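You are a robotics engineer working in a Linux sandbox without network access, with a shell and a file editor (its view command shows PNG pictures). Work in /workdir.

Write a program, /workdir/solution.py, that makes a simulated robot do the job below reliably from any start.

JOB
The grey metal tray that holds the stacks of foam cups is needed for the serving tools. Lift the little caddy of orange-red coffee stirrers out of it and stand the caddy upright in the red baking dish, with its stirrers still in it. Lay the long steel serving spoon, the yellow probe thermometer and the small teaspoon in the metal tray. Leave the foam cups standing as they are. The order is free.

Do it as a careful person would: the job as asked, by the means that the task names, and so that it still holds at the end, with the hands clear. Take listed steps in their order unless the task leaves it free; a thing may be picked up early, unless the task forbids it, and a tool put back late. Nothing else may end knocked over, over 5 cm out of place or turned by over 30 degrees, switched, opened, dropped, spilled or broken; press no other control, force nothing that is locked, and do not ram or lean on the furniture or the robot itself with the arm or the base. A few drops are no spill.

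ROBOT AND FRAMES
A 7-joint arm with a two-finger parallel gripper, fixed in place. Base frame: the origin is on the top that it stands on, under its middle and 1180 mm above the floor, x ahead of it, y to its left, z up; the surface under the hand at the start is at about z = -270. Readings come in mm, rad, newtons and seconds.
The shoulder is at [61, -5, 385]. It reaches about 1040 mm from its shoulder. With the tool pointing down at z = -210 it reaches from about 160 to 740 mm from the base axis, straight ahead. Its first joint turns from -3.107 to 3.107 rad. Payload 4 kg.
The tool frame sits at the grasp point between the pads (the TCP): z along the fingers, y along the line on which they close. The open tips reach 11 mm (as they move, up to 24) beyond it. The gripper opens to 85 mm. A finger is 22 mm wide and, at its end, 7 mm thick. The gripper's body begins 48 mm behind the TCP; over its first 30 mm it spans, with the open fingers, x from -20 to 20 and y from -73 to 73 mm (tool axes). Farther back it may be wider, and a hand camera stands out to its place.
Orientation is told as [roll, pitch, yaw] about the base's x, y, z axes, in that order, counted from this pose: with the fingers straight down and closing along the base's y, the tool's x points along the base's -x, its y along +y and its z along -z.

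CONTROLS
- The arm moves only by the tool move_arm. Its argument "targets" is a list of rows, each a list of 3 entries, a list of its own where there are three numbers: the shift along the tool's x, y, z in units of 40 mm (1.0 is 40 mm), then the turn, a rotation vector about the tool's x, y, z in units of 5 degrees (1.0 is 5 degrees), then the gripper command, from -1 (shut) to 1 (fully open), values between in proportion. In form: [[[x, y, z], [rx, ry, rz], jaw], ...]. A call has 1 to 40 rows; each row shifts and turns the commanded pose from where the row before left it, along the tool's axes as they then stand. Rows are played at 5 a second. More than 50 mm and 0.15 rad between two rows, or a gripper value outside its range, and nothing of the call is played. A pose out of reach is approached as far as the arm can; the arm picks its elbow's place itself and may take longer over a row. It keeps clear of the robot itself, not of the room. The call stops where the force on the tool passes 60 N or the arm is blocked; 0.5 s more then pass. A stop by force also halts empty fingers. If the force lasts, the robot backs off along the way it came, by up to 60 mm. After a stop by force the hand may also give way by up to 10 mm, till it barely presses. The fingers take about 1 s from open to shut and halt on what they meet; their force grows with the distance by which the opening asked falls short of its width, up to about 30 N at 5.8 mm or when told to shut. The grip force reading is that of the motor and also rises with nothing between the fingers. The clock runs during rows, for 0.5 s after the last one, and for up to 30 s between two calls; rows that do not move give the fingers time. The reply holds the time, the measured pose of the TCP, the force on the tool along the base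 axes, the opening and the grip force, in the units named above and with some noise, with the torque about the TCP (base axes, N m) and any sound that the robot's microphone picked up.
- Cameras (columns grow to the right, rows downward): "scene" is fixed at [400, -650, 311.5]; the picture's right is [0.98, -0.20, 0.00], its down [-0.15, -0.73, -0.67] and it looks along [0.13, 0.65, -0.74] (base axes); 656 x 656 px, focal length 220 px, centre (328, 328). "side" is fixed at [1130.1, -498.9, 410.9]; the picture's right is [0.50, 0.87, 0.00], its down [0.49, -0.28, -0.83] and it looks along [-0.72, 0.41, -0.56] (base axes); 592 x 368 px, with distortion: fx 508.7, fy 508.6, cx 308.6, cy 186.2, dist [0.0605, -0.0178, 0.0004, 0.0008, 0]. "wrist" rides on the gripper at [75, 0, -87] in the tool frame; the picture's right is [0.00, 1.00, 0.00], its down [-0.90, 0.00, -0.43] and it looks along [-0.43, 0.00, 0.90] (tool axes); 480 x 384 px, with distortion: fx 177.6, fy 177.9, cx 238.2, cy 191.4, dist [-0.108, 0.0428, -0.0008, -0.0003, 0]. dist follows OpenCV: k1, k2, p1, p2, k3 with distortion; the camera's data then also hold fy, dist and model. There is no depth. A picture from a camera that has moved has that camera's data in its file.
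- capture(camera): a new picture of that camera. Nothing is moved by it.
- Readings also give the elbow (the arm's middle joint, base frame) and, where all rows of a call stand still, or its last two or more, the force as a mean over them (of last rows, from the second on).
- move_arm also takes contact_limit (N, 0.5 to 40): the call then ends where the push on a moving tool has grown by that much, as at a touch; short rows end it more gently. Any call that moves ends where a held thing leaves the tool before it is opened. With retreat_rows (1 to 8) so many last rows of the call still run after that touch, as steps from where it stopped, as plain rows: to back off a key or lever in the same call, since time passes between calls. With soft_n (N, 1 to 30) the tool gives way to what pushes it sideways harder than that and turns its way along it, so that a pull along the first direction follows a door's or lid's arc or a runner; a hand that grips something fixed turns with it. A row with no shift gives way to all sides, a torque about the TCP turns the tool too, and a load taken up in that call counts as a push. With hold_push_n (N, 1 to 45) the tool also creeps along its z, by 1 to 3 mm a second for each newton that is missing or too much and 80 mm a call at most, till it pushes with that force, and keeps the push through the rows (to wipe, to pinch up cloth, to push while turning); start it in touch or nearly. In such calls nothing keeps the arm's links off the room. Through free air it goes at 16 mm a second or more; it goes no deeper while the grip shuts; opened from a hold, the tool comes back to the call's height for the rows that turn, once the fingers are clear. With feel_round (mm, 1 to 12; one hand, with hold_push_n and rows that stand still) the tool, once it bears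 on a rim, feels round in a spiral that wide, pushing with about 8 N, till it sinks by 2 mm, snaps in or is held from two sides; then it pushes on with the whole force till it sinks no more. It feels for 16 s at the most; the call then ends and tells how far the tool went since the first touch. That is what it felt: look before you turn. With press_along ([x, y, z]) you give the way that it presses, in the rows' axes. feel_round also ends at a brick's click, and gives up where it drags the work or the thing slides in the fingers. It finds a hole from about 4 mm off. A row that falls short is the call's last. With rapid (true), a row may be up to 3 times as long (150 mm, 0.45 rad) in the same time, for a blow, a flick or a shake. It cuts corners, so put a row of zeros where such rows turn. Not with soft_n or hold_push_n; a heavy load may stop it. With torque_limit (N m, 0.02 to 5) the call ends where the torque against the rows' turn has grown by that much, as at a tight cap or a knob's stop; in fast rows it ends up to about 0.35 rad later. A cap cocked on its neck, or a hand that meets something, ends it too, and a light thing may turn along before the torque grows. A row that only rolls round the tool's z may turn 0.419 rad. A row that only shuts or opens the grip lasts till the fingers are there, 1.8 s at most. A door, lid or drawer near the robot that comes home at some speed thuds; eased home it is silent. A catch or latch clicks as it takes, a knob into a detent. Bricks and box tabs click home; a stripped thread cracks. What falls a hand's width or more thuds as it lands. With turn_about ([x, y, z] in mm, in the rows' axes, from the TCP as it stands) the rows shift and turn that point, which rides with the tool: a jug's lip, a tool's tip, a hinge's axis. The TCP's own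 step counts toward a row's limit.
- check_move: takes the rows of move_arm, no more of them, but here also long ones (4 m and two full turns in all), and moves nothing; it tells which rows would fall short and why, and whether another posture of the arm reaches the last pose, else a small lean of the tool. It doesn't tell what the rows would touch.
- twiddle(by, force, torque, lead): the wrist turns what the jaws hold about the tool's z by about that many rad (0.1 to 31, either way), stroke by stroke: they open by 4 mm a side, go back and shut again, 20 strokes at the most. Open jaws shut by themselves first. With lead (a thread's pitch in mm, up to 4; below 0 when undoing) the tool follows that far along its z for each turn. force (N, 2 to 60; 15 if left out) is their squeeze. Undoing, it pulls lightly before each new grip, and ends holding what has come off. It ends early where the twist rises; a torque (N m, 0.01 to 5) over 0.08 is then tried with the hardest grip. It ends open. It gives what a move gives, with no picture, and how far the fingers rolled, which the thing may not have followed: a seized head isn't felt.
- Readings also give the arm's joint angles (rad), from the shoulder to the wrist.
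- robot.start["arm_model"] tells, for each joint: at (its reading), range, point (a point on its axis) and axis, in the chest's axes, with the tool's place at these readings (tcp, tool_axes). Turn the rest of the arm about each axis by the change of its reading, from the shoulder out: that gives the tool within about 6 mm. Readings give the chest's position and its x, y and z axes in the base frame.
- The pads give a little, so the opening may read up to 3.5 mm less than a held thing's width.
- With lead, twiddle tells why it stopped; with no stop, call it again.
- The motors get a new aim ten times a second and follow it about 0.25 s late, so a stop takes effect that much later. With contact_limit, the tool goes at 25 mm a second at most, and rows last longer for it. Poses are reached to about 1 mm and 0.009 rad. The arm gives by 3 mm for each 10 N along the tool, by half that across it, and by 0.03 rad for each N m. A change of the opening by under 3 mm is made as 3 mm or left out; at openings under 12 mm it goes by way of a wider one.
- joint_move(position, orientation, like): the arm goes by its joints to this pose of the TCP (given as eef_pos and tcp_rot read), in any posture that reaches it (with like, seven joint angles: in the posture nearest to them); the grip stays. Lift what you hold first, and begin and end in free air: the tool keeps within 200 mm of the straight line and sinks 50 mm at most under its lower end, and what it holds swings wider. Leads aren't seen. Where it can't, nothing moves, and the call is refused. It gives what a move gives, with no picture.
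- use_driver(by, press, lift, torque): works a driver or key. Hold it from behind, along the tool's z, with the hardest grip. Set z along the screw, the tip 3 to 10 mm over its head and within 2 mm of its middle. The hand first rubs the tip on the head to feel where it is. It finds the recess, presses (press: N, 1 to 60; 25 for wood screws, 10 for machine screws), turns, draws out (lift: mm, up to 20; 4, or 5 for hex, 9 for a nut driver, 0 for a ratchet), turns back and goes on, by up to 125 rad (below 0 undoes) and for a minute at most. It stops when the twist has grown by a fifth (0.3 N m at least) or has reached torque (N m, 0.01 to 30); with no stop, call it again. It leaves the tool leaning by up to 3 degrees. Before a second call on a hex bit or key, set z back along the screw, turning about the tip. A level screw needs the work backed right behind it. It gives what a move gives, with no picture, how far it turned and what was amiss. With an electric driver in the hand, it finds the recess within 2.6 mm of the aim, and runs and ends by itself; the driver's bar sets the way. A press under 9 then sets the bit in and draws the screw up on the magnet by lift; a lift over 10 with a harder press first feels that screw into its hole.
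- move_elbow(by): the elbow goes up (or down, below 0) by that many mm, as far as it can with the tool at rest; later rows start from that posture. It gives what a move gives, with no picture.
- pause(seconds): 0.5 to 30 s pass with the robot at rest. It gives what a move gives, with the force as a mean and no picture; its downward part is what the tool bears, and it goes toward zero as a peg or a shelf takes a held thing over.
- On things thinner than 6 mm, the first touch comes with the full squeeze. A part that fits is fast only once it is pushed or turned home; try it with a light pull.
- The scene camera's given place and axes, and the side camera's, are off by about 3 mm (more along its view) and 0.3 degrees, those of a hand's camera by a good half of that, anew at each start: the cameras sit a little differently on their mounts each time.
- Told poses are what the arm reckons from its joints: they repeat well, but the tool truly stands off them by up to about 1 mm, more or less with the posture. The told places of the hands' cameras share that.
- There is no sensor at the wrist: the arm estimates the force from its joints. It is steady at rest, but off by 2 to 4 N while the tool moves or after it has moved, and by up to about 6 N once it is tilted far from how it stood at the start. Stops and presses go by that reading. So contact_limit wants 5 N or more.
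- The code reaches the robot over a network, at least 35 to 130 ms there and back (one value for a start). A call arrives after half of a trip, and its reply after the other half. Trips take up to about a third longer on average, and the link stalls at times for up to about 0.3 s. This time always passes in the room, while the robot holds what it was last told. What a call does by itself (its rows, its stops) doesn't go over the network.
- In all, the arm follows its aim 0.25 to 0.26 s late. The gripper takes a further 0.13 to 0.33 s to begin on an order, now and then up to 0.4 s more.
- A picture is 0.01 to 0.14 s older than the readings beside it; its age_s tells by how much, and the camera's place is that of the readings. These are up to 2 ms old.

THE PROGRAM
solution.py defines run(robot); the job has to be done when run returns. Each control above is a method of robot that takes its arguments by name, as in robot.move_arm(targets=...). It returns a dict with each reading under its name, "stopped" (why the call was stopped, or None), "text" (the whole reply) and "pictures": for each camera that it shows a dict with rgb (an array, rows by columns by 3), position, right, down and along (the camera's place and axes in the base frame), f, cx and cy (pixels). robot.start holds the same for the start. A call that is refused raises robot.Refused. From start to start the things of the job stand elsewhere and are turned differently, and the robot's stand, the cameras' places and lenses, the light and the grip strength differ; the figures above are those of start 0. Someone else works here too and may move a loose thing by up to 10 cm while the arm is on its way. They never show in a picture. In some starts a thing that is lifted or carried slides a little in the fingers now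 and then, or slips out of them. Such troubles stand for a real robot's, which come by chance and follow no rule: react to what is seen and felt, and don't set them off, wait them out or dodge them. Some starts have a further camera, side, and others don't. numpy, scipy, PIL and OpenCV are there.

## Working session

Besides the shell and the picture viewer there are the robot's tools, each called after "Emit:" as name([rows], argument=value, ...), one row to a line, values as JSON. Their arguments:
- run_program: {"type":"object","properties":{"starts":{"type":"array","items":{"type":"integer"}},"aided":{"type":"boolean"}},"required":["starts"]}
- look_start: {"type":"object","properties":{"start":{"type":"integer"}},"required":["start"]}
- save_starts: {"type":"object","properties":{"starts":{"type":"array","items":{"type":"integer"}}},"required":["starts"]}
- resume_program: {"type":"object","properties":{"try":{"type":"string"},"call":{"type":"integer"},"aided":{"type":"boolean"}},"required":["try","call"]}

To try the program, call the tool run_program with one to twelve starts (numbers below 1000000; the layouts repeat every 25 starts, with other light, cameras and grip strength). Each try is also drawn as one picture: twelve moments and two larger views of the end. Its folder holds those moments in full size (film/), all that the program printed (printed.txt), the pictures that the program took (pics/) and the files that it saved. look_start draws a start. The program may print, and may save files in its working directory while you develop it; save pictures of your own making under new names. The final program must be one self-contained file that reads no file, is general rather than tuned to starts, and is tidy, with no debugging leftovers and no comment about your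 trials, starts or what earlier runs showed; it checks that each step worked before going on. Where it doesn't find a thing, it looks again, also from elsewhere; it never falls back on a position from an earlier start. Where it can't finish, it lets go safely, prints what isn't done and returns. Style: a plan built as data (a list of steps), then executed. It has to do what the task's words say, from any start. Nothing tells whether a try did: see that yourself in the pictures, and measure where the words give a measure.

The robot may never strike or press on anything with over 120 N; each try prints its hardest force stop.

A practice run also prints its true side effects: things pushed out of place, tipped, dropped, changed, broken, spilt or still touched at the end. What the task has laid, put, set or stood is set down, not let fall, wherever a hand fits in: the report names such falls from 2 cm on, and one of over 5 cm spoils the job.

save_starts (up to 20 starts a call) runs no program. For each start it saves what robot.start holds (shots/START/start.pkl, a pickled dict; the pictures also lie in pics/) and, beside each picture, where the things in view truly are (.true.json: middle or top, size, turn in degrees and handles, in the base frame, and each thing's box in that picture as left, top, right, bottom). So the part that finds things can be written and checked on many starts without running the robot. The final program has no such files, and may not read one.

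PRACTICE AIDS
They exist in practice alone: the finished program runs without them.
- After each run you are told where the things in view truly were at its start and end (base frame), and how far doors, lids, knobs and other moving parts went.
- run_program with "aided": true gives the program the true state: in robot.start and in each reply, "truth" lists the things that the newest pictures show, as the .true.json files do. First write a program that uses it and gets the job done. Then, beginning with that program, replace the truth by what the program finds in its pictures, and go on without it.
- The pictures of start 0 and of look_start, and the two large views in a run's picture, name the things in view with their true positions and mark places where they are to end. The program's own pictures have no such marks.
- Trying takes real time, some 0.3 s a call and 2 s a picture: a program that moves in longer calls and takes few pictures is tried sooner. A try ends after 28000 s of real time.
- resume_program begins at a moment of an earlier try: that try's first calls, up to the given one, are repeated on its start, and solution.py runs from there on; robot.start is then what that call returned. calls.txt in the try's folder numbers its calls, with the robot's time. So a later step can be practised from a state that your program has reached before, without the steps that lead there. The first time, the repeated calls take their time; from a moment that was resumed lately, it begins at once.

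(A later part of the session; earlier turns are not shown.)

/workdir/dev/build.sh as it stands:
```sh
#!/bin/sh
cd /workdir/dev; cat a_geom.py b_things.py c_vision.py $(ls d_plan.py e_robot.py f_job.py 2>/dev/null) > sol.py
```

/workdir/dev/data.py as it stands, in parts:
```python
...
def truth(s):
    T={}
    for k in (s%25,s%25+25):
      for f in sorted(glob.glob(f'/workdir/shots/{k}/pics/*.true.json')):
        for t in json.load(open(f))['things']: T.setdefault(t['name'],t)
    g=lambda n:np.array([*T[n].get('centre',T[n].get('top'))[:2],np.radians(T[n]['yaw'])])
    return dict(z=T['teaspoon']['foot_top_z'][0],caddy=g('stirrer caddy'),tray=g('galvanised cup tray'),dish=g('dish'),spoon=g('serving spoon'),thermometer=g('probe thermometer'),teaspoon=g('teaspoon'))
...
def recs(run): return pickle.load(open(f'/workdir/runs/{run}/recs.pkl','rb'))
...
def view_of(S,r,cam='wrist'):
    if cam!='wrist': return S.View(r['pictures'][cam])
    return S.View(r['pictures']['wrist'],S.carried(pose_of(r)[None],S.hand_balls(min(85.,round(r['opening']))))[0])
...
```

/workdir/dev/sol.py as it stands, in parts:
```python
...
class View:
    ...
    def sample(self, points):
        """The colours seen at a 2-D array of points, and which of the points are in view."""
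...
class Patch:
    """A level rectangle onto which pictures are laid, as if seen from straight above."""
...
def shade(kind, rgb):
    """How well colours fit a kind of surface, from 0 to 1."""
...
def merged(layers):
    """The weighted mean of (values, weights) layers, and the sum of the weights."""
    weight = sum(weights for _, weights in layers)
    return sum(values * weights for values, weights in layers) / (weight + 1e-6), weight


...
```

```bash
cd /workdir; cat dev/b_things.py; cat dev/c_vision.py
```

```text
# ---------------------------------------------------------------- the things

def outline(points, depth=99., side=0, hole=False, closed=True, spacing=6.):
    """Probes (x, y, z, outward x, outward y, depth, side) along a counter-clockwise line.

    depth is how far the thing's colour goes on inside the line. With side 1 a probe counts only where
    the wall under it faces the camera, with -1 only where it does not.
    """
    points = np.column_stack([points, np.broadcast_to(depth, len(points))]).astype(float)
    if closed:
        points = np.vstack([points, points[:1]])
    run = np.r_[0, np.cumsum(np.linalg.norm(np.diff(points[:, :2], axis=0), axis=1))]
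    knots = np.linspace(0, run[-1], max(2, round(run[-1] / spacing)) + 1)
    line = np.column_stack([np.interp(knots, run, column) for column in points.T])
    middle, step = (line[1:] + line[:-1]) / 2, np.diff(line[:, :2], axis=0)
    outward = step[:, ::-1] * [1, -1] / np.linalg.norm(step, axis=1)[:, None] * (-1 if hole else 1)
    return np.column_stack([middle[:, :3], outward, middle[:, 3], np.full(len(middle), side)])


def rounded(half_x, half_y, corner, z, x=0., y=0.):
    quarters = [(1, 1), (-1, 1), (-1, -1), (1, -1)]
    ring = np.vstack([np.multiply(sign, (half_x - corner, half_y - corner))
                      + corner * unit((k + np.linspace(0, 1, 5)) * np.pi / 2) for k, sign in enumerate(quarters)])
    return np.column_stack([ring + (x, y), np.full(len(ring), z)])


def spoon_outline(profile, spacing):
    """The outline of a spoon from rows of (x, half width, height)."""
    profile = np.array(profile, float)
    ring = np.vstack([profile * [1, -1, 1], profile[::-1]])
    return outline(ring, depth=np.abs(ring[:, 1]), spacing=spacing)


@dataclass(frozen=True)
class Grip:
    """Where a thing may be taken, in its own frame."""
    at: tuple          # choices of the spot along its x, the best first
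    across: float      # the heading of the hand; half a turn more will also do
    width: float
    opening: float
    tips: float        # height of the fingertips over the thing's foot; 0 means feeling for the counter
    lean: float
    roll: float


@dataclass(frozen=True, eq=False)
class Thing:
    name: str
    marks: dict        # probes for each shade that shows the thing
    blur: float        # how coarsely it may be looked for
    sure: float        # the least score of a true sighting
    blocks: np.ndarray
    balls: np.ndarray = None
    grips: tuple = ()
    floor: tuple = None  # of a container: half length, half width and height

    @property
    def radius(self):
        return max(np.hypot(probes[:, 0], probes[:, 1]).max() for probes in self.marks.values())


CUP_STACKS = [(-84, -145, 357), (1, -135, 291), (86, -135, 209)]

TRAY = Thing(
    "metal tray",
    {"grey": np.vstack([outline(rounded(135, 210, 14, 28), side=-1, spacing=14),
                        outline(rounded(124, 199, 12, 0), side=1, spacing=14)]
                       + [outline(rounded(39, 39, 39, 6, x, y), hole=True, spacing=14) for x, y, _ in CUP_STACKS])},
    blur=12, sure=0.2, floor=(120, 195, 3),
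    blocks=np.vstack([walls(135, 210, 12, 30), block(0, 220, 52, 12, 51), block(0, -220, 52, 12, 51)]
                     + [block(x, y, 40, 40, top, corner=40, margin=10) for x, y, top in CUP_STACKS]))

DISH = Thing(
    "baking dish",
    {"red": np.vstack([outline(rounded(125, 85, 30, 58), side=-1, spacing=10),
                       outline(rounded(114, 74, 24, 0), side=1, spacing=10)])},
    blur=12, sure=0.4, floor=(100, 62, 5),
    blocks=np.vstack([walls(125, 85, 14, 58), block(137, 0, 13, 33, 56, 42), block(-137, 0, 13, 33, 56, 42)]))

CADDY = Thing(
    "stirrer caddy",
    {"red": outline([(-29, -14, 46), (-29, -31, 72), (29, -31, 72), (29, -14, 46)], closed=False, spacing=4),
     "steel": np.vstack([outline([(33, -16, 45), (33, 16, 45), (-33, 16, 45), (-33, -16, 45)], depth=1.2,
                                 closed=False, hole=True, spacing=4),
                         outline([(35, -18, 45), (35, 18, 45), (-35, 18, 45), (-35, -18, 45)], depth=1.2,
                                 closed=False, side=-1, spacing=4)])},
    blur=5, sure=0.25, blocks=block(0, -7, 35, 25, 78),
    balls=np.vstack([beads((-26, y, z), (26, y, z), 11) for y, z in [(-9, 11), (9, 11), (9, 36), (-9, 36), (-24, 62)]]),
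    grips=(Grip((0,), np.pi / 2, 70, FULL_OPEN, 20, 0.62, 0), Grip((0,), 0, 36, 80, 16, 0.62, 0)))

SERVING_SPOON = Thing(
    "serving spoon",
    {"busy": spoon_outline([(-134, 4, 3), (-128, 8, 3), (-80, 7.5, 5), (0, 5.5, 14), (50, 5, 20), (58, 14, 20),
                            (70, 24, 20), (88, 28.5, 19), (106, 26, 18), (122, 17, 17), (134, 3, 16)], 6)},
    blur=7, sure=0.3, blocks=np.vstack([block(-41, 0, 93, 8, 21), block(93, 0, 41, 29, 22, corner=24)]),
    balls=np.vstack([beads((-127, 0, 7), (50, 0, 14), 8), beads((64, 0, 12), (123, 0, 12), 12)]
                    + [beads((78, y, 12), (106, y, 12), 12) for y in (-16, 16)]),
    grips=(Grip((15, -10, -35), 0, 11, 38, 0, 0.9, 0.26),))

THERMOMETER = Thing(
    "probe thermometer",
    {"yellow": np.vstack([outline(rounded(50, 19, 6, 19, 60), depth=5, side=-1, spacing=5),
                          outline(rounded(50, 19, 6, 1, 60), depth=5, side=1, spacing=5),
                          outline(rounded(22.5, 10, 1, 20, 50.5), depth=4, hole=True, spacing=5),
                          outline(rounded(8, 8, 8, 26, 90), depth=4, hole=True, spacing=3)])},
    blur=6, sure=0.3, blocks=np.vstack([block(60, 0, 50, 19, 32), block(-50, 0, 60, 2, 12)]),
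    balls=np.vstack([beads((-106, 0, 10), (10, 0, 10), 5), beads((90, 0, 24), (90, 0, 24), 9)]
                    + [beads((19, y, 10), (101, y, 10), 10) for y in (-10, 10)]),
    grips=(Grip((48, 30), 0, 38, 62, 2.5, 0.9, 0.2),))

TEASPOON = Thing(
    "teaspoon",
    {"busy": spoon_outline([(-70, 2.5, 2), (-66, 4.5, 2), (-40, 4.2, 3), (0, 3.2, 9), (21, 2.8, 13), (26, 7, 13),
                            (33, 12.5, 13), (44, 14.5, 12), (55, 13, 11), (64, 8, 11), (70, 2, 10)], 3.5)},
    blur=5, sure=0.3, blocks=np.vstack([block(-24, 0, 46, 5, 14), block(46, 0, 24, 15, 14, corner=12)]),
    balls=np.vstack([beads((-66, 0, 5), (22, 0, 9), 5), beads((36, 0, 12), (58, 0, 12), 13)]),
    grips=(Grip((0, -12), 0, 6.4, 30, 0, 0.9, 0.22),))

UTENSILS = (SERVING_SPOON, THERMOMETER, TEASPOON)

COUNTER_DEPTH = 572.   # from the foot of the bar's wall to the front edge
STRIP_HEIGHT = 160.    # of the wooden strip on that wall
TILE = 108.
BAR = np.vstack([block(-187, 0, 200, 4000, 272, margin=6), block(-210, 0, 200, 4000, 500, margin=6)])
STAND = np.vstack([block(4, 0, 116, 178, 105, 45), block(0, 0, 100, 100, 50, corner=100),
                   block(-60, 135, 35, 35, 1200, corner=35), block(60, 0, 50, 50, 330, corner=50)])


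# ---------------------------------------------------------------- pictures

class View:
    """A picture, balanced to the white of the tiles, with its camera."""

    def __init__(self, picture, hiding=None):
        self.place = np.array(picture["position"], float)
        self.axes = np.array([picture[key] for key in ("right", "down", "along")], float)
        self.lens = np.array([[picture["f"], 0, picture["cx"]], [0, picture.get("fy", picture["f"]), picture["cy"]],
                              [0, 0, 1]], float)
        self.dist = np.array(picture.get("dist", np.zeros(5)), float)
        rgb = np.asarray(picture["rgb"], np.float32)
        self.free = np.ones(rgb.shape[:2], np.float32) if hiding is None else self.not_hidden(rgb.shape, hiding)
        pixels = rgb[self.free > 0]
        whiteness = pixels.min(1)
        low, high = np.percentile(whiteness, [70, 92])
        self.rgb = rgb / np.maximum(np.median(pixels[(whiteness >= low) & (whiteness <= high)], 0), 1)

    def not_hidden(self, shape, balls):
        pixels = np.stack(np.meshgrid(np.arange(1., shape[1], 3), np.arange(1., shape[0], 3)), -1)
        flat = cv2.undistortPoints(pixels.reshape(-1, 1, 2), self.lens, self.dist).reshape(-1, 2)
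        rays = np.column_stack([flat, np.ones(len(flat))])
        rays /= np.linalg.norm(rays, axis=1)[:, None]
        centres = (balls[:, :3] - self.place) @ self.axes.T
        tangent = (centres ** 2).sum(1) - (balls[:, 3] + 2) ** 2
        apart = tangent > 30 ** 2
        hidden = (rays @ centres[apart].T > np.sqrt(tangent[apart])).any(1).reshape(pixels.shape[:2])
        return 1 - cv2.resize(hidden.astype(np.float32), shape[1::-1], interpolation=cv2.INTER_NEAREST)

    def sample(self, points):
        """The colours seen at a 2-D array of points, and which of the points are in view."""
        seen = ((points - self.place) @ self.axes.T).astype(np.float32)
        depth = np.maximum(seen[..., 2], 1e-3)
        x, y = np.clip(seen[..., 0] / depth, -3, 3), np.clip(seen[..., 1] / depth, -3, 3)
        r2 = x * x + y * y
        k1, k2, p1, p2, k3 = self.dist
        scale = 1 + r2 * (k1 + r2 * (k2 + r2 * k3))
        u = (x * scale + 2 * p1 * x * y + p2 * (r2 + 2 * x * x)) * self.lens[0, 0] + self.lens[0, 2]
        v = (y * scale + p1 * (r2 + 2 * y * y) + 2 * p2 * x * y) * self.lens[1, 1] + self.lens[1, 2]
        u, v = np.where((r2 < 4.6) & (depth > 1), u, -9).astype(np.float32), v.astype(np.float32)
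        return (cv2.remap(self.rgb, u, v, cv2.INTER_LINEAR, borderMode=cv2.BORDER_REPLICATE),
                cv2.remap(self.free, u, v, cv2.INTER_LINEAR) > 0.99)

    def grain(self, point):
        """The size of a pixel on a level surface at this point."""
        way = self.place - point
        return np.linalg.norm(way) / self.lens[0, 0] * np.sqrt(np.linalg.norm(way) / max(way[2], 1))


class Patch:
    """A level rectangle onto which pictures are laid, as if seen from straight above."""

    def __init__(self, place, half, cell, z):
        self.place, self.cell, self.z = np.array(place, float), cell, z
        self.middle = np.round(np.broadcast_to(half, 2) / cell).astype(int)
        spots = np.stack(np.meshgrid(*[np.arange(-n, n + 1) * cell for n in self.middle]), -1)
        self.points = np.dstack([turned(spots, place[2]) + place[:2], np.full(spots.shape[:2], z)])

    def cells(self, points, eye=None):
        """Where points fall on the patch, seen from above or from an eye."""
        xy = points[..., :2]
        if eye is not None:
            xy = eye[:2] + (xy - eye[:2]) * ((eye[2] - self.z) / np.maximum(eye[2] - points[..., 2:3], 5))
        return (relative(self.place, xy) / self.cell + self.middle).astype(np.float32)

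    def covered(self, blocks, level, eye=None):
        """The cells that the blocks cover or hide from the eye."""
        mask = np.zeros(self.points.shape[:2], np.uint8)
        for x, y, yaw, half_x, half_y, corner, bottom, top, _ in blocks:
            ring = np.vstack([rounded(half_x, half_y, corner, z) for z in (max(bottom, 0), top)])
            corners = np.clip(self.cells(placed((x, y, yaw), ring, level), eye), -3e4, 3e4)
            cv2.fillConvexPoly(mask, cv2.convexHull(corners.astype(np.int32)), 1)
        return mask > 0


def shade(kind, rgb):
    """How well colours fit a kind of surface, from 0 to 1."""
    red, green, blue = np.moveaxis(rgb, -1, 0)
    bright = rgb.max(-1) + 0.04
    if kind == "red":
        return ramp((red - green - np.abs(green - blue)) / bright, 0.2, 0.42)
    if kind == "yellow":
        return ramp((green - blue - np.abs(red - green)) / bright, 0.15, 0.38)
    if kind == "brown":
        return ramp((red - blue) / bright, 0.2, 0.38) * ramp((green - blue) / bright, 0.04, 0.1)
    if kind == "grey":
        return ramp(bright, 0.98, 0.55) * ramp((bright - rgb.min(-1)) / bright, 0.5, 0.3)
    return ramp(rgb.min(-1), 0.25, 0.95)


def merged(layers):
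    """The weighted mean of (values, weights) layers, and the sum of the weights."""
    weight = sum(weights for _, weights in layers)
    return sum(values * weights for values, weights in layers) / (weight + 1e-6), weight


def overlaid(views, patch, kind):
    samples = [view.sample(patch.points) for view in views]
    return [(shade(kind, rgb), seen.astype(np.float32)) for rgb, seen in samples]


def agreement(layers):
    """How much of each cell's value the layers have in common."""
    total = sum(values * seen for values, seen in layers)
    return total * total - sum((values * seen) ** 2 for values, seen in layers)


class Scene:
    """What is known of the counter and the things on it."""

    def __init__(self):
        self.level = None       # height of the counter
        self.counter = None     # its frame: at the foot of the wall, with x toward the front edge
        self.joints = None      # where the joints of the tiles lie along that frame's x and y
        self.places = {}
        self.feet = {}          # height over the counter of things that stand in a container
        self.clutter = np.zeros((0, 9))

    def obstacles(self, *without):
        stand = STAND + [0, 0, 0, 0, 0, 0, -self.level, -self.level, 0]
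        things = [blocks_at(place, thing.blocks) for thing, place in self.places.items() if thing not in without]
        return np.vstack([blocks_at(self.counter, BAR), stand, self.clutter] + things)

    def on_counter(self, xy, inset=0.):
        across = relative(self.counter, xy)[..., 0]
        return (across > inset) & (across < COUNTER_DEPTH - inset)

    def find_level(self, views, around):
        """The counter's height, from the height at which the views agree on the red dish."""
        best = (0., None)
        for z in around[2] - np.arange(200., 950., 15.):
            patch = Patch((*around[:2], 0), 900, 12, z)
            common = cv2.blur(agreement(overlaid(views, patch, "red")), (15, 15))
            if common.max() > best[0]:
                best = (common.max(), patch.points.reshape(-1, 3)[common.argmax()])
        if best[1] is None:
            return False
        self.level = best[1][2] - 35
        place, score = self.find(DISH, views, best[1][:2], 80)
        place, score, rise = self.fit(DISH, views, place, with_height=True)
        self.level += rise
        self.places[DISH] = place
        return score > DISH.sure

    def find_counter(self, views):
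        """The counter's frame, from its front edge over the brown floor and the strip on its wall."""
        centre = self.places[DISH][:2]
        top, strip = (Patch((*centre, 0), 800, 5, self.level + z) for z in (0, STRIP_HEIGHT))
        spots = (top.points[..., :2] - centre).reshape(-1, 2)
        maps = [merged(overlaid(views, patch, "brown")) for patch in (top, strip)]
        depth = round(COUNTER_DEPTH / 2)

        def best_offset(yaw):
            bins = np.round(spots @ unit(yaw) / 2).astype(int) + 600
            floor, wood = (np.r_[0, np.cumsum(np.bincount(bins, (values * np.minimum(seen, 1)).ravel(), 1200))]
                           for values, seen in maps)
            wall = np.arange(600 - depth, 600)

            def band(sums, start, end):
                return (sums[wall + end] - sums[wall + start]) / (end - start)

            score = (band(floor, depth, depth + 8) - band(floor, depth - 8, depth) + band(floor, depth, depth + 40)
                     - band(floor, 20, depth) + band(wood, 0, 10) - (band(wood, -25, -10) + band(wood, 20, 35)) / 2)
            return score.max(), yaw, (wall[score.argmax()] - 600.5) * 2

        _, yaw, _ = max(best_offset(yaw) for yaw in np.radians(np.arange(0, 360, 2)))
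        score, yaw, offset = max(best_offset(yaw + turn) for turn in np.radians(np.arange(-2, 2.1, 0.2)))
        self.counter = np.r_[unit(yaw) * (offset + centre @ unit(yaw)), wrap(yaw)]
        return score

    def layers(self, thing, views, patch):
        """For each view of the patch: the view, the thing's shades, and the weight of each cell."""
        out = []
        for view in views:
            rgb, seen = view.sample(patch.points)
            if self.counter is not None:
                seen &= self.on_counter(patch.points[..., :2], -8)
                tall = self.obstacles(thing)
                seen &= ~patch.covered(tall[tall[:, 7] > 100], self.level, view.place)
            if seen.any():
                way = view.place - patch.points
                weight = seen * (300 ** 2 * way[..., 2] / np.linalg.norm(way, axis=-1) ** 3).astype(np.float32)
                out.append((view, {kind: shade(kind, rgb) for kind in thing.marks}, weight))
        return out

    def find(self, thing, views, around, half):
        """The best place for a thing within a square, and its score."""
        cell = thing.blur / 2.5
        height = np.mean([probes[:, 2].mean() for probes in thing.marks.values()])
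        patch = Patch((*around, 0 if self.counter is None else self.counter[2]), np.add(half, thing.radius), cell,
                      self.level + height)
        layers = self.layers(thing, views, patch)
        if not layers:
            return np.r_[around, 0], 0.
        maps = {kind: merged([(shades[kind], weight) for _, shades, weight in layers])[0] for kind in thing.marks}
        size = int(thing.radius / cell) + 6
        peaks = []
        for yaw in np.linspace(-np.pi, np.pi, int(np.clip(8 * thing.radius / thing.blur, 48, 120)), endpoint=False):
            match = 0
            for kind, probes in thing.marks.items():
                stencil = np.zeros((2 * size + 1, 2 * size + 1), np.float32)
                for points, sign in zip(probe_pairs(probes, thing.blur), (1, -1)):
                    column, row = np.round(turned(points[:, :2], yaw) / cell + size).astype(int).T
                    np.add.at(stencil, (row, column), sign)
                match = match + cv2.filter2D(maps[kind].astype(np.float32), -1, cv2.GaussianBlur(stencil, (0, 0), 1))
            for _ in range(2):
                _, score, _, (column, row) = cv2.minMaxLoc(match)
                peaks.append((score, np.r_[patch.points[row, column, :2], patch.place[2] + yaw]))
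                cv2.circle(match, (column, row), size, 0, -1)
        guesses = []
        for _, place in sorted(peaks, key=lambda peak: -peak[0]):
            if all(np.hypot(*(place - other)[:2]) > 4 * thing.blur or abs(wrap(place[2] - other[2])) > 0.4
                   for other in guesses) and len(guesses) < 6:
                guesses.append(place)
        return max((self.fit(thing, views, place)[:2] for place in guesses), key=lambda found: found[1])

    def fit(self, thing, views, place, with_height=False):
        """Settle a thing's outline into the views: its place, its score, and how much higher it stands."""
        yaw = 0 if self.counter is None else self.counter[2]
        patch = Patch((*place[:2], yaw), thing.radius + 60, thing.blur / 5, self.level + 10)
        layers = self.layers(thing, views, patch)
        state, score = np.r_[place, 0.], 0.
        moves = combos(*[(-1, 0, 1)] * 3, (-1, 0, 1) if with_height else (0,)) * [1, 1, 1 / thing.radius, 1]
        for reach, step in thing.blur * np.array([(1.5, 1), (1, 0.5), (0.6, 0.25), (0.6, 0.1)]):
            for _ in range(6):
                tries = state + moves * step
                scores = self.scores(thing, layers, patch, tries, reach)
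                if scores.max() <= scores[len(moves) // 2]:
                    break
                state = tries[scores.argmax()]
            score = scores.max()
        return np.r_[state[:2], wrap(state[2])], float(score), state[3]

    def scores(self, thing, layers, patch, states, reach):
        """For states (x, y, yaw, rise): the mean contrast across the thing's outline."""
        total, count, most = np.zeros(len(states)), np.zeros(len(states)), 0.
        for kind, probes in thing.marks.items():
            pairs = [placed(states[:, :3], points, self.level + self.feet.get(thing, 0) + states[:, 3:])
                     for points in probe_pairs(probes, reach)]
            outward = np.tile(turned(probes[:, 3:5], states[0, 2]), (2, 1))
            for view, shades, weights in layers:
                inner, outer = (patch.cells(points, view.place) for points in pairs)
                way = view.place - pairs[0][0]
                facing = np.sign((way[:, :2] * outward).sum(1) - 0.2 * way[:, 2])
                weight = np.minimum(*[cv2.remap(weights, at, None, cv2.INTER_NEAREST) for at in (inner, outer)])
                weight = weight * (facing * np.tile(probes[:, 6], 2) >= 0)
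                contrast = np.subtract(*[cv2.remap(shades[kind], at, None, cv2.INTER_LINEAR) for at in (inner, outer)])
                total += (weight * contrast).sum(1)
                count += weight.sum(1)
                most = max(most, weight.max())
        needed = most * sum(len(probes) for probes in thing.marks.values())
        return total / np.maximum(count, max(needed, 1e-6))


def probe_pairs(probes, reach):
    """Points just inside and just outside an outline, at half of the reach and at all of it."""
    outward = np.column_stack([probes[:, 3:5], np.zeros(len(probes))])
    inner = [probes[:, :3] - outward * np.minimum(reach * part, probes[:, 5:6]) for part in (0.5, 1)]
    outer = [probes[:, :3] + outward * reach * part for part in (0.5, 1)]
    return np.vstack(inner), np.vstack(outer)
```

```bash
cd /workdir; cat dev/data.py dev/t2.py dev/explore3.py dev/base.py dev/mont.py
```

```text
import pickle,json,glob,numpy as np
from scipy.spatial.transform import Rotation as Rot
R0=np.diag([-1.,1,-1])
def start(s): return pickle.load(open(f'/workdir/shots/{s}/start.pkl','rb'))
def truth(s):
    T={}
    for k in (s%25,s%25+25):
      for f in sorted(glob.glob(f'/workdir/shots/{k}/pics/*.true.json')):
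        for t in json.load(open(f))['things']: T.setdefault(t['name'],t)
    g=lambda n:np.array([*T[n].get('centre',T[n].get('top'))[:2],np.radians(T[n]['yaw'])])
    return dict(z=T['teaspoon']['foot_top_z'][0],caddy=g('stirrer caddy'),tray=g('galvanised cup tray'),dish=g('dish'),spoon=g('serving spoon'),thermometer=g('probe thermometer'),teaspoon=g('teaspoon'))
def tool(r): return np.array(r['eef_pos'],float),Rot.from_euler('xyz',r['tcp_rot']).as_matrix()@R0
def recs(run): return pickle.load(open(f'/workdir/runs/{run}/recs.pkl','rb'))
def pose_of(r):
    p,R=tool(r);h,l,ro=Rot.from_matrix(R*[1,-1,-1]).as_euler('ZYX');return np.r_[p,h,-l,ro]
def view_of(S,r,cam='wrist'):
    if cam!='wrist': return S.View(r['pictures'][cam])
    return S.View(r['pictures']['wrist'],S.carried(pose_of(r)[None],S.hand_balls(min(85.,round(r['opening']))))[0])
def err(p,t,half=False):
    d=np.array(p)-t;m=np.pi if half else 2*np.pi
    c,s=np.cos(t[2]),np.sin(t[2])
    return '(%5.1f %5.1f %6.1f)'%(c*d[0]+s*d[1],c*d[1]-s*d[0],np.degrees((d[2]+m/2)%m-m/2))
import sol as S;from data import *
import time
for s in (1,4,10,13,16,19,20,21,29,22):
    R=recs(f'006_start{s}');T=truth(s)
    views=[view_of(S,r) for r in R]+[view_of(S,R[0],'scene')]
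    sc=S.Scene();t=time.time()
    ok=sc.find_level(views,np.array(R[1]['eef_pos']));t1=time.time()
    c=sc.find_counter(views);t2=time.time()
    mid=S.compose(sc.counter,(286,0,0))
    p,q=sc.find(S.TRAY,views,mid[:2],(200,900));t3=time.time()
    q2=sc.fit(S.TRAY,views,p+[0,0,np.pi])[1]
    print(s,ok,'dz %.1f'%(sc.level-T['z']),err(sc.places[S.DISH],T['dish'],1),'ctr %.0f %.1f sc %.0f'%(sc.counter[:2]@S.unit(sc.counter[2]),np.degrees(sc.counter[2]),c),'tray',err(p,T['tray']),'%.2f flip %.2f'%(q,q2),'t %.1f %.1f %.1f'%(t1-t,t2-t1,t3-t2))
import numpy as np, cv2, pickle
from scipy.spatial.transform import Rotation as Rot
R0=np.diag([-1.,1.,-1.])
def rot_of(rpy): return Rot.from_euler('xyz',rpy).as_matrix()@R0
def rpy_of(R): return Rot.from_matrix(R@R0).as_euler('xyz')
def rz(a): return Rot.from_euler('z',a).as_matrix()
def rows_to(p,R,p1,R1,jaw,step=40.,turn=0.14):
    rv=Rot.from_matrix(R.T@R1).as_rotvec()
    n=int(max(1,np.ceil(np.linalg.norm(p1-p)/step),np.ceil(np.linalg.norm(rv)/turn)))
    rows=[];Rc=R.copy();dR=Rot.from_rotvec(rv/n).as_matrix()
    for i in range(n):
        rows.append([list(map(float,Rc.T@(p1-p)/n/40)),list(map(float,np.degrees(rv/n)/5)),float(jaw)])
        Rc=Rc@dR
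    return rows
class Bot:
    def __init__(s,robot):
        s.r=robot;s.last=robot.start;s.jaw=1.;s.log=[]
    @property
    def p(s): return np.array(s.last['eef_pos'],float)
    @property
    def R(s): return rot_of(s.last['tcp_rot'])
    def go(s,p,R,**k):
        rows=rows_to(s.p,s.R,np.array(p,float),R,s.jaw,k.pop('step',40.))
        for i in range(0,len(rows),40):
            s.last=s.r.move_arm(targets=rows[i:i+40],**k)
        print('go',np.round(p),np.round(rpy_of(R),2),'->',s.last['eef_pos'],s.last['tcp_rot'],s.last['joint angles'],s.last['stopped'],s.last['contact_force'],s.last['t'],list(s.last.get('pictures',{})))
        return s.last
def run(robot):
    b=Bot(robot)
    recs=[robot.start]
    def go(p,R):
        b.last=robot.move_arm(targets=rows_to(b.p,b.R,np.array(p,float),R,b.jaw)+[[[0,0,0],[0,0,0],b.jaw]])
        if b.last['stopped']: print(b.last['stopped'])
    p=b.p;p[2]=min(p[2]+200,480)
    q=b.last['joint angles'];az=np.arctan2(p[1],p[0]-60)
    tw=(np.pi-az-(q[6]+q[4])+np.pi)%(2*np.pi)-np.pi+q[6]+q[4]
    for f in (0,0.5,1):
        go(p,rz(-tw*f)@R0)
        r=robot.capture(camera='wrist');recs.append({**b.last,'pictures':r['pictures']})
    print(q,round(tw,2),b.last['joint angles'])
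    pickle.dump(recs,open('recs.pkl','wb'))
import numpy as np, cv2, pickle
from scipy.spatial.transform import Rotation as Rot
R0=np.diag([-1.,1.,-1.])
def rot_of(rpy): return Rot.from_euler('xyz',rpy).as_matrix()@R0
def rpy_of(R): return Rot.from_matrix(R@R0).as_euler('xyz')
def rz(a): return Rot.from_euler('z',a).as_matrix()
def rows_to(p,R,p1,R1,jaw,step=40.,turn=0.14):
    rv=Rot.from_matrix(R.T@R1).as_rotvec()
    n=int(max(1,np.ceil(np.linalg.norm(p1-p)/step),np.ceil(np.linalg.norm(rv)/turn)))
    rows=[];Rc=R.copy();dR=Rot.from_rotvec(rv/n).as_matrix()
    for i in range(n):
        rows.append([list(map(float,Rc.T@(p1-p)/n/40)),list(map(float,np.degrees(rv/n)/5)),float(jaw)])
        Rc=Rc@dR
    return rows
class Bot:
    def __init__(s,robot):
        s.r=robot;s.last=robot.start;s.jaw=1.;s.log=[]
    @property
    def p(s): return np.array(s.last['eef_pos'],float)
    @property
    def R(s): return rot_of(s.last['tcp_rot'])
    def go(s,p,R,**k):
        rows=rows_to(s.p,s.R,np.array(p,float),R,s.jaw,k.pop('step',40.))
        for i in range(0,len(rows),40):
            s.last=s.r.move_arm(targets=rows[i:i+40],**k)
        print('go',np.round(p),np.round(rpy_of(R),2),'->',s.last['eef_pos'],s.last['tcp_rot'],s.last['joint angles'],s.last['stopped'],s.last['contact_force'],s.last['t'],list(s.last.get('pictures',{})))
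        return s.last
import sys
from PIL import Image,ImageDraw
def mont(files,out,cols=3,scale=1.0):
    ims=[Image.open(f).convert('RGB') for f in files]
    w=int(max(i.width for i in ims)*scale);h=int(max(i.height for i in ims)*scale)
    W=Image.new('RGB',(cols*w,-(-len(ims)//cols)*h))
    for k,i in enumerate(ims):
        i=i.resize((int(i.width*scale),int(i.height*scale)),Image.LANCZOS)
        ImageDraw.Draw(i).text((3,i.height-12),files[k][-24:],fill=(255,255,0))
        W.paste(i,((k%cols)*w,(k//cols)*h))
    W.save(out)
if __name__=='__main__': mont(sys.argv[4:],sys.argv[1],int(sys.argv[2]),float(sys.argv[3]))
```

```bash
cd /workdir; cat dev/cam.py dev/objview.py; cat shots/0/pics/*wrist*.true.json | head -c 3500; ls runs/006_start13 runs/006_start13/pics
```

```text
import numpy as np, cv2, json
from PIL import Image
def load(f):
    f=f.replace('.png','')
    d=json.load(open(f+'.json'))
    for k in('position','right','down','along'): d[k]=np.array(d[k],float)
    d['rgb']=np.array(Image.open(f+'.png').convert('RGB'))
    return d
def project(c,P):
    d=np.asarray(P,float)-c['position']
    z=d@c['along'];zz=np.maximum(z,1e-3)
    x=d@c['right']/zz;y=d@c['down']/zz
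    r2=x*x+y*y
    if 'dist' in c:
        k1,k2,p1,p2,k3=c['dist']
        s=1+k1*r2+k2*r2**2+k3*r2**3
        x,y=x*s+2*p1*x*y+p2*(r2+2*x*x),y*s+p1*(r2+2*y*y)+2*p2*x*y
    u=c['cx']+c['f']*x;v=c['cy']+c.get('fy',c['f'])*y
    bad=(z<1)|(r2>4.5)
    return np.stack([np.where(bad,-1e4,u),np.where(bad,-1e4,v)],-1)
def ray(c,uv):
    K=np.array([[c['f'],0,c['cx']],[0,c.get('fy',c['f']),c['cy']],[0,0,1.]])
    n=cv2.undistortPointsIter(np.array(uv,float).reshape(-1,1,2),K,np.array(c.get('dist',[0,0,0,0,0.]),float),None,None,(3,100,1e-8)).reshape(-1,2)
    return n[:,:1]*c['right']+n[:,1:]*c['down']+c['along']
def onz(c,uv,z):
    r=ray(c,uv);return c['position']+r*((z-c['position'][2])/r[:,2:])
def ortho(c,x0,x1,y0,y1,z,res,off=0):
    X,Y=np.meshgrid(np.arange(x0,x1,res),np.arange(y1,y0,-res))
    uv=project(c,np.stack([X,Y,np.full_like(X,z,dtype=float)],-1)).astype(np.float32)+off
    return cv2.remap(c['rgb'],uv[...,0],uv[...,1],cv2.INTER_CUBIC)
def tri(cs,uvs):
    A=np.zeros((3,3));b=np.zeros(3)
    for c,uv in zip(cs,uvs):
        r=ray(c,[uv])[0];r/=np.linalg.norm(r);M=np.eye(3)-np.outer(r,r);A+=M;b+=M@c['position']
    return np.linalg.solve(A,b)
from cam import *
from PIL import ImageDraw
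def objview(c,cen,yaw,z,hx,hy,res,grid=20):
    X,Y=np.meshgrid(np.arange(-hx,hx,res),np.arange(hy,-hy,-res))
    a=np.radians(yaw)
    P=np.stack([cen[0]+X*np.cos(a)-Y*np.sin(a),cen[1]+X*np.sin(a)+Y*np.cos(a),np.full_like(X,z,dtype=float)],-1)
    uv=project(c,P).astype(np.float32)
    im=Image.fromarray(cv2.remap(c['rgb'],uv[...,0],uv[...,1],cv2.INTER_CUBIC));d=ImageDraw.Draw(im)
    for x in range(-(hx//grid)*grid,hx,grid):
        for y in range(-(hy//grid)*grid,hy,grid):
            u,v=(x+hx)/res,(hy-y)/res;d.line([(u-2,v),(u+2,v)],fill=(0,255,255));d.line([(u,v-2),(u,v+2)],fill=(0,255,255))
        d.text(((x+hx)/res-6,1),str(x),fill=(255,0,255))
    for y in range(-(hy//grid)*grid,hy,grid): d.text((1,(hy-y)/res-5),str(y),fill=(255,0,255))
    return im
def pack(ims,out,W=1900):
    x=y=h=0;pos=[]
    for i in ims:
        if x+i.width>W: x=0;y+=h;h=0
        pos.append((x,y));x+=i.width+4;h=max(h,i.height+4)
    o=Image.new('RGB',(W,y+h))
    for i,p in zip(ims,pos): o.paste(i,p)
    o.save(out)
{"time_s": 0.0, "things": [{"name": "stirrer caddy", "centre": [390.0, -281.0, -243.0], "size": [70.0, 36.0, 45.0], "yaw": 0.0, "tilt": 0, "foot_top_z": [-266.0, -221.0], "box": [130, 65, 161, 104]}, {"name": "dish", "top": [479.0, 154.0, -265.0], "size": [224.0, 144.0], "yaw": -141.0}, {"name": "serving spoon", "centre": [413.0, 428.0, -259.0], "size": [268.0, 57.0, 21.0], "yaw": -4.0, "tilt": 0, "foot_top_z": [-270.0, -248.0], "handles": [[376.0, 430.0, -260.0]], "box": [410, 6, 508, 154]}, {"name": "galvanised cup tray", "top": [322.0, -320.0, -267.0], "size": [240.0, 390.0], "yaw": 0.0}, {"name": "probe thermometer", "centre": [658.0, -164.0, -260.0], "size": [220.0, 38.0, 20.0], "yaw": 81.0, "tilt": 0, "foot_top_z": [-270.0, -250.0], "box": [169, 183, 244, 201]}, {"name":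 "teaspoon", "centre": [494.0, -154.0, -263.0], "size": [140.0, 29.0, 14.0], "yaw": -87.0, "tilt": 0, "foot_top_z": [-270.0, -256.0], "handles": [[493.0, -135.0, -263.0]], "box": [179, 126, 234, 137]}, {"name": "probe thermometer on button", "centre": [673.0, -75.0, -242.0], "handles": [[673.0, -75.0, -238.0]], "moves": "slides", "axis": [0.0, 0.0, -1.0], "now": -0.0, "shut_open": [0.0, 4.0]}, {"name": "coffee stirrer", "centre": [414.0, -290.0, -228.0], "size": [10.0, 3.0, 80.0], "yaw": 0.0, "tilt": 34, "foot_top_z": [-262.0, -194.0], "box": [123, 93, 151, 101]}, {"name": "coffee stirrer", "centre": [402.0, -290.0, -228.0], "size": [10.0, 3.0, 80.0], "yaw": 0.0, "tilt": 34, "foot_top_z": [-262.0, -194.0], "box": [121, 87, 151, 95]}, {"name": "coffee stirrer", "centre": [390.0, -290.0, -228.0], "size": [10.0, 3.0, 80.0], "yaw": 0.0, "tilt": 34, "foot_top_z": [-262.0, -194.0], "box": [119, 80, 150, 90]}, {"name": "coffee stirrer", "centre": [378.0, -290.0, -228.0], "size": [10.0, 3.0, 80.0], "yaw": 0.0, "tilt": 34, "foot_top_z": [-262.0, -194.0], "box": [119, 74, 149, 84]}, {"name": "baking dish", "centre": [479.0, 154.0, -241.0], "size": [300.0, 170.0, 58.0], "yaw": -141.0, "tilt": 0, "foot_top_z": [-270.0, -212.0], "box": [279, 55, 384, 182]}, {"name": "coffee stirrer", "centre": [366.0, -290.0, -228.0], "size": [10.0, 3.0, 80.0], "yaw": 0.0, "tilt": 34, "foot_top_z": [-262.0, -194.0], "box": [117, 67, 148, 78]}, {"name": "foam cup", "centre": [323.0, -455.0, -24.0], "size": [78.0, 78.0, 90.0], "yaw": 0.0, "tilt": 180, "foot_top_z": [-69.0, 21.0], "box": [-401, -257, -109, 9]}]}runs/006_start13:
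calls.txt
film
film.png
pics
printed.txt
recs.pkl
solution.py

runs/006_start13/pics:
000_scene.json
000_scene.png
000_side.json
000_side.png
000_wrist.json
000_wrist.png
002_wrist.json
002_wrist.png
004_wrist.json
004_wrist.png
007_wrist.json
007_wrist.png
```

View /workdir/start0/pics/000_scene.png

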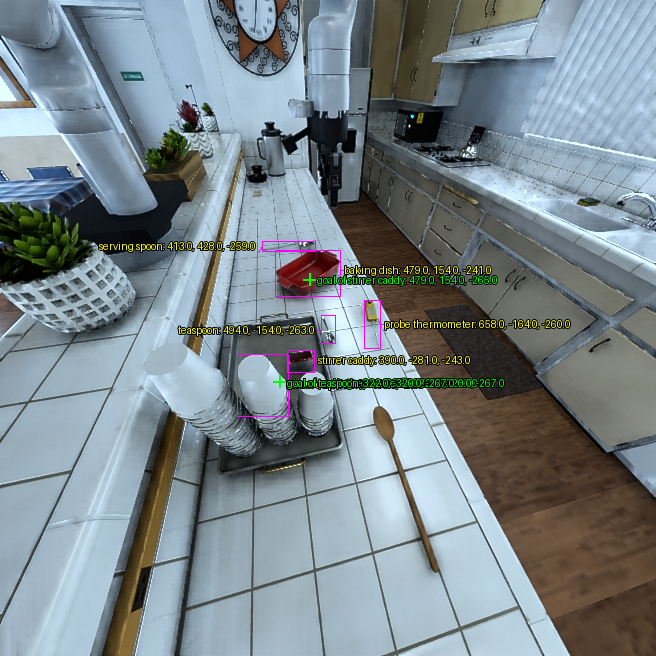

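View /workdir/start0/pics/000_wrist.png

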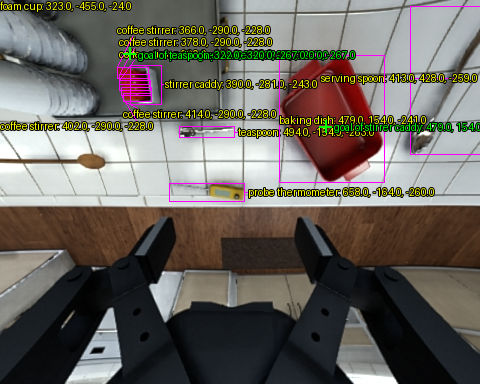

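```bash
cd /workdir; python3 dev/mont.py /tmp/m.png 4 1.0 $(for s in 13 21 1 19; do echo runs/006_start$s/pics/000_scene.png runs/006_start$s/pics/00[2-9]_wrist.png; done) ; cd dev; python3 -c "
from data import *
for s in range(25):
    T=truth(s);print(s,T['z'],*['%s(%.0f,%.0f,%.0f)'%(k[:3],v[0],v[1],np.degrees(v[2])) for k,v in T.items() if k!='z'])
"
```

```text
0 -270.0 cad(390,-281,0) tra(322,-320,0) dis(479,154,-141) spo(413,428,-4) the(658,-164,81) tea(494,-154,-87)
1 0.0 cad(803,4,91) tra(843,-64,91) dis(492,179,-86) spo(291,-78,-116) the(827,293,114) tea(684,269,-80)
2 -270.0 cad(375,-262,2) tra(308,-303,2) dis(450,30,0) spo(493,261,46) the(593,-331,178) tea(543,-147,125)
3 -270.0 cad(390,-331,0) tra(322,-370,0) dis(592,3,-2) spo(491,351,33) the(628,-487,90) tea(592,-296,58)
4 0.0 cad(831,40,90) tra(870,-28,90) dis(497,-43,-104) spo(174,242,63) the(824,326,7) tea(706,182,155)
5 -270.0 cad(390,-281,0) tra(322,-320,0) dis(452,48,-176) spo(529,305,27) the(534,-328,66) tea(682,-264,98)
6 -270.0 cad(390,-281,0) tra(322,-320,0) dis(579,109,86) spo(350,265,52) the(580,-256,62) tea(707,-229,-103)
7 -270.0 cad(390,-281,0) tra(322,-320,0) dis(437,46,179) spo(474,230,-158) the(619,-355,30) tea(674,-190,174)
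8 -270.0 cad(390,-281,0) tra(322,-320,0) dis(457,61,177) spo(383,326,-172) the(690,-219,-77) tea(519,-274,-116)
9 -270.0 cad(390,-281,0) tra(322,-320,0) dis(450,30,0) spo(536,289,152) the(610,-290,90) tea(669,-217,-83)
10 0.0 cad(560,616,135) tra(635,595,135) dis(307,256,104) spo(-26,334,23) the(422,826,-5) tea(201,635,159)
11 -270.0 cad(390,-281,0) tra(322,-320,0) dis(386,98,-133) spo(602,384,-95) the(526,-257,-75) tea(694,-147,115)
12 -270.0 cad(390,-281,0) tra(322,-320,0) dis(450,30,0) spo(278,292,159) the(676,-139,-75) tea(559,-159,120)
13 -270.0 cad(250,-462,-178) tra(316,-421,-178) dis(520,1,-4) spo(304,172,-15) the(687,-415,-113) tea(686,-209,114)
14 -270.0 cad(317,-501,-178) tra(384,-460,-178) dis(399,18,9) spo(301,323,-108) the(622,-242,92) tea(695,-271,73)
15 -270.0 cad(357,-355,5) tra(294,-400,5) dis(502,0,2) spo(461,256,-100) the(559,-306,91) tea(510,-240,90)
16 -270.0 cad(546,6,45) tra(525,-69,45) dis(368,269,45) spo(261,433,71) the(741,146,-102) tea(544,175,-41)
17 -270.0 cad(390,-281,0) tra(322,-320,0) dis(538,216,-12) spo(321,324,92) the(701,-110,90) tea(508,-352,-101)
18 -270.0 cad(390,-281,0) tra(322,-320,0) dis(602,50,-175) spo(414,347,-92) the(637,-320,-49) tea(613,-148,-179)
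19 -270.0 cad(243,-297,174) tra(315,-266,174) dis(384,110,-175) spo(358,393,67) the(583,-225,81) tea(650,-255,-91)
20 -270.0 cad(619,-65,58) tra(617,-143,58) dis(388,312,-143) spo(296,554,5) the(750,186,161) tea(604,291,46)
21 0.0 cad(560,616,135) tra(635,595,135) dis(123,451,22) spo(309,121,61) the(237,652,-39) tea(458,704,-164)
22 -270.0 cad(400,-333,14) tra(344,-387,14) dis(292,70,-68) spo(598,290,-172) the(601,-327,-107) tea(664,-54,101)
23 -270.0 cad(390,-281,0) tra(322,-320,0) dis(450,30,0) spo(584,260,54) the(636,-5,-91) tea(670,-233,91)
24 -270.0 cad(253,-413,-179) tra(321,-374,-179) dis(294,4,165) spo(629,341,-73) the(606,-339,127) tea(587,-100,170)
```

View /tmp/m.png

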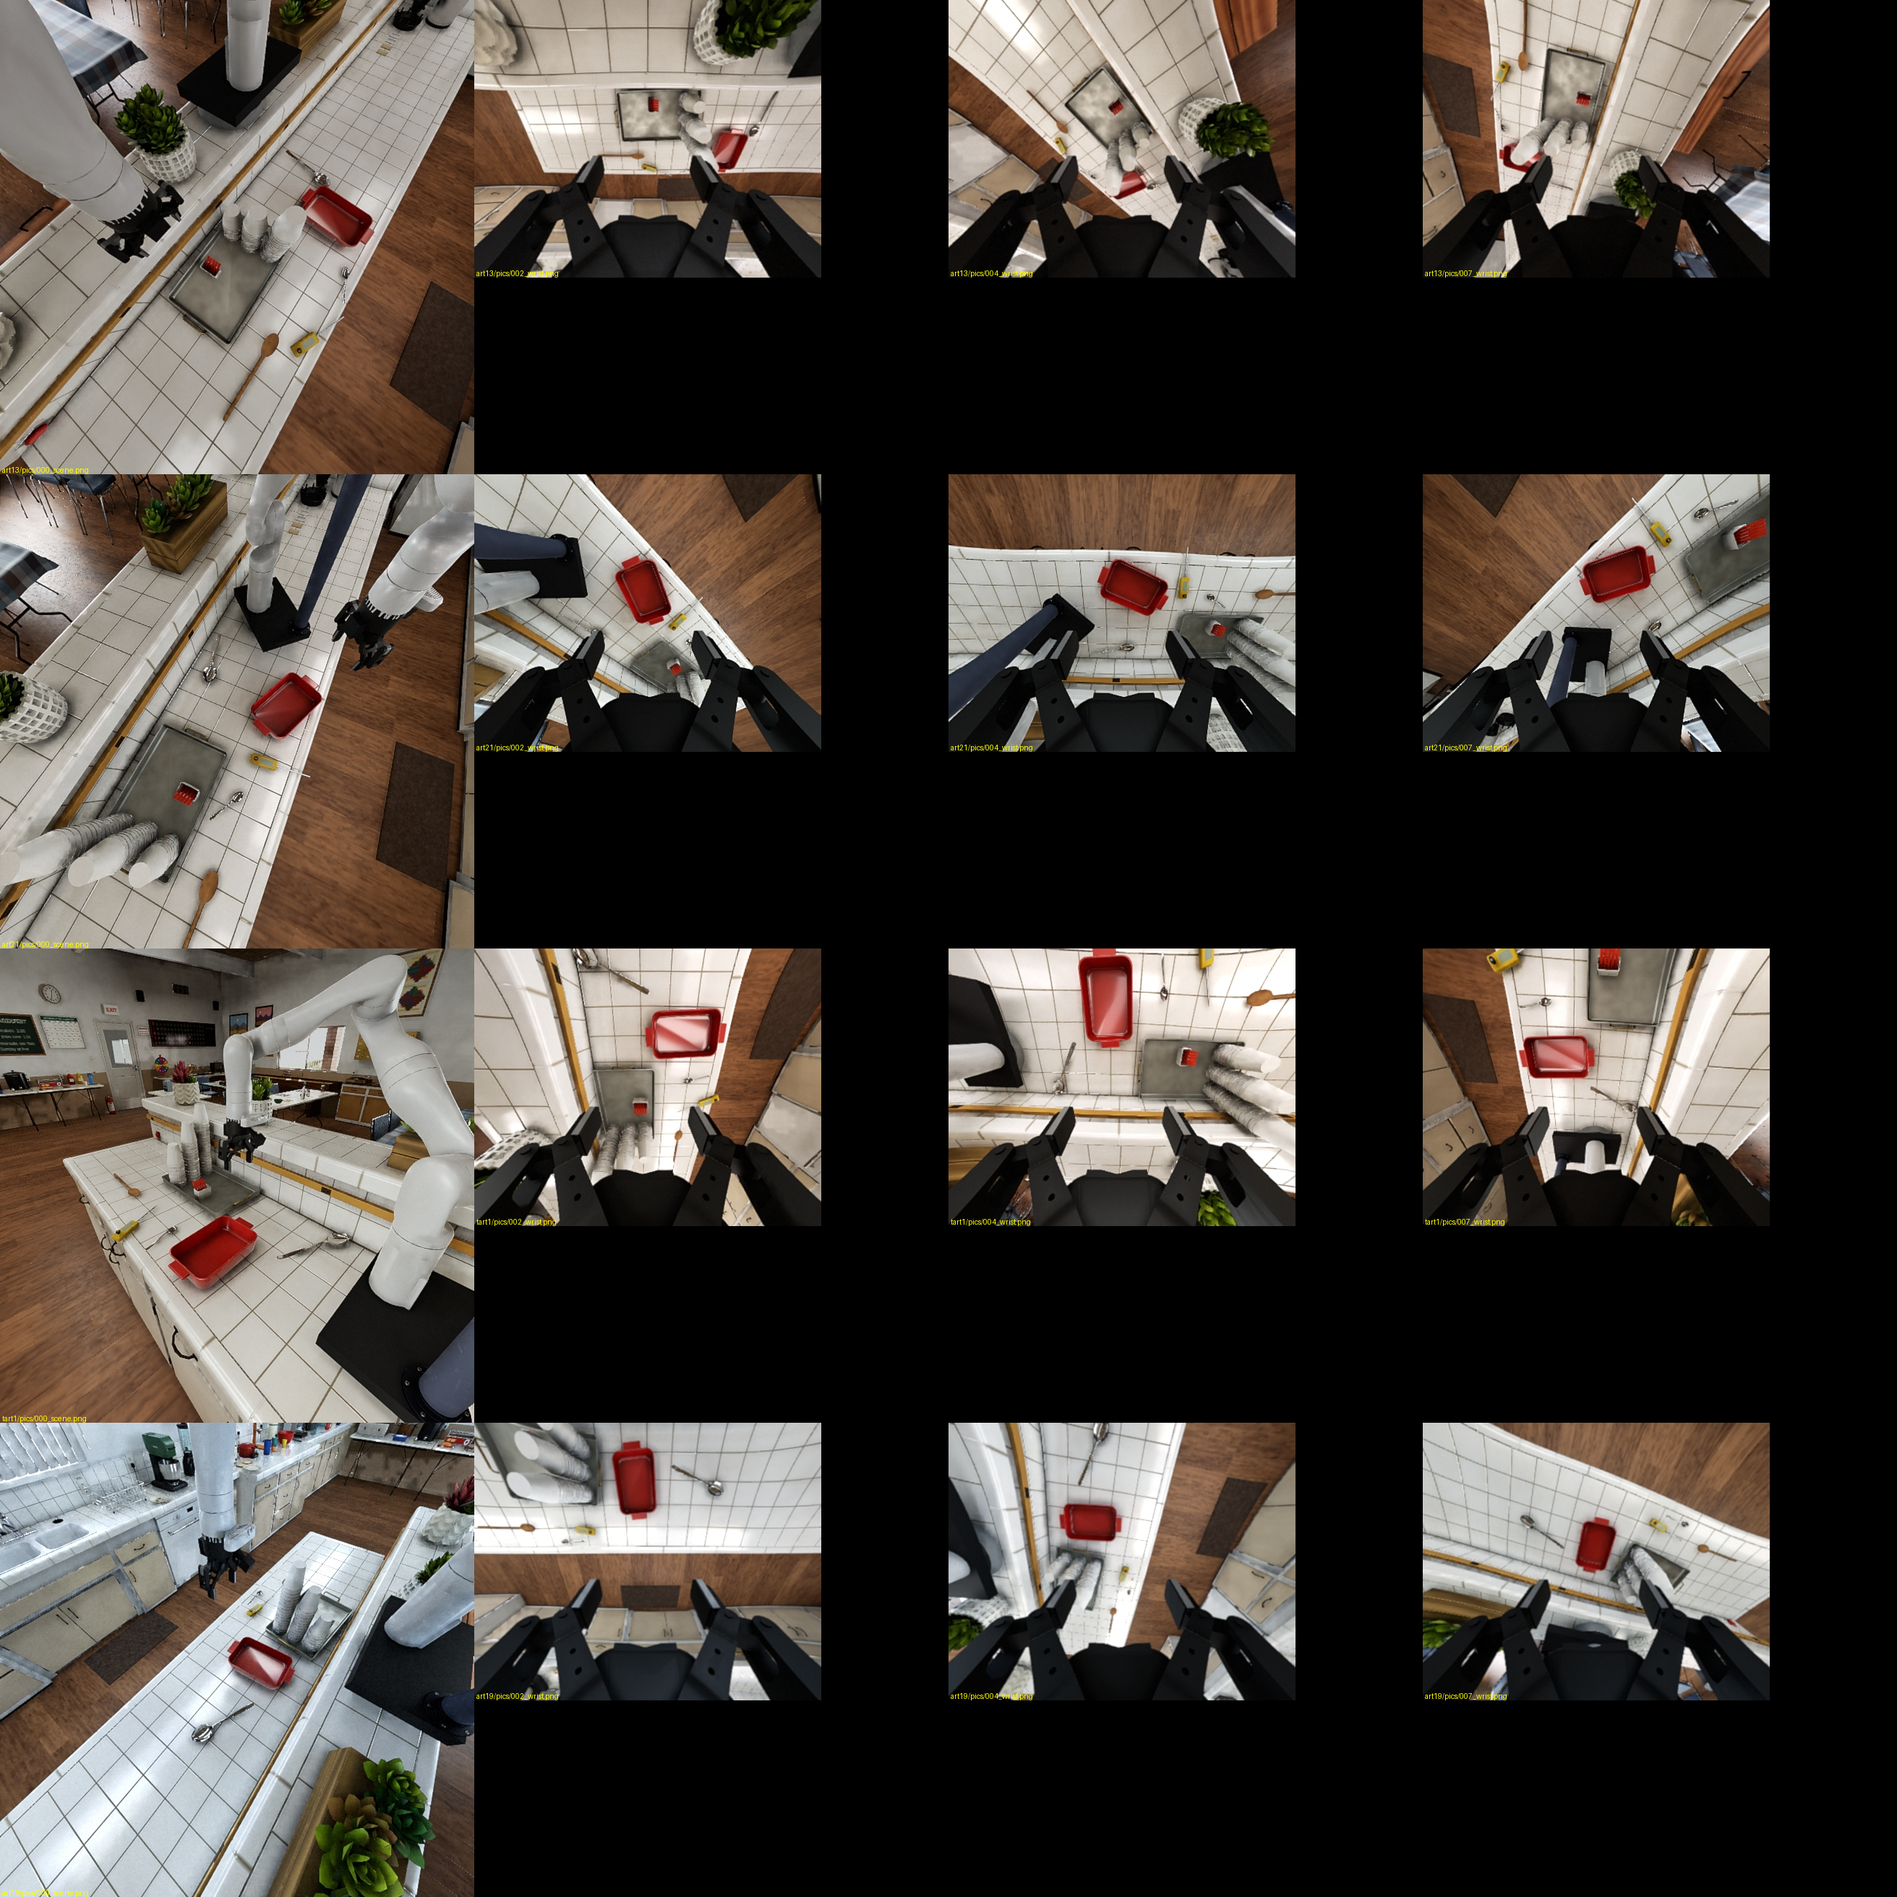

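```bash
cd /workdir/dev; sh build.sh; cat > t3.py <<'E'
import sol as S;from data import *
import cv2
rows=[]
for s in (1,4,10,13,16,19,20,21,29,22):
    R=recs(f'006_start{s}');T=truth(s)
    views=[view_of(S,r) for r in R]+[view_of(S,R[0],'scene')]
    P=S.Patch(T['tray'],(200,290),2.5,T['z']+25)
    ims=[];L=[]
    for v in views:
        rgb,seen=v.sample(P.points);ims.append(rgb*seen[...,None]*0.85);L.append((S.shade('grey',rgb),seen.astype('f')))
    m=S.merged(L)[0];ims.append(np.dstack([m]*3))
    rows.append(np.hstack(ims))
im=np.hstack([np.vstack(rows[:5]),np.vstack(rows[5:])])
cv2.imwrite('/tmp/m.png',np.clip(im[...,::-1]*255,0,255))
E
python3 t3.py
```

```text
[ WARN:0@1.932] global loadsave.cpp:1063 imwrite_ Unsupported depth image for selected encoder is fallbacked to CV_8U.
```

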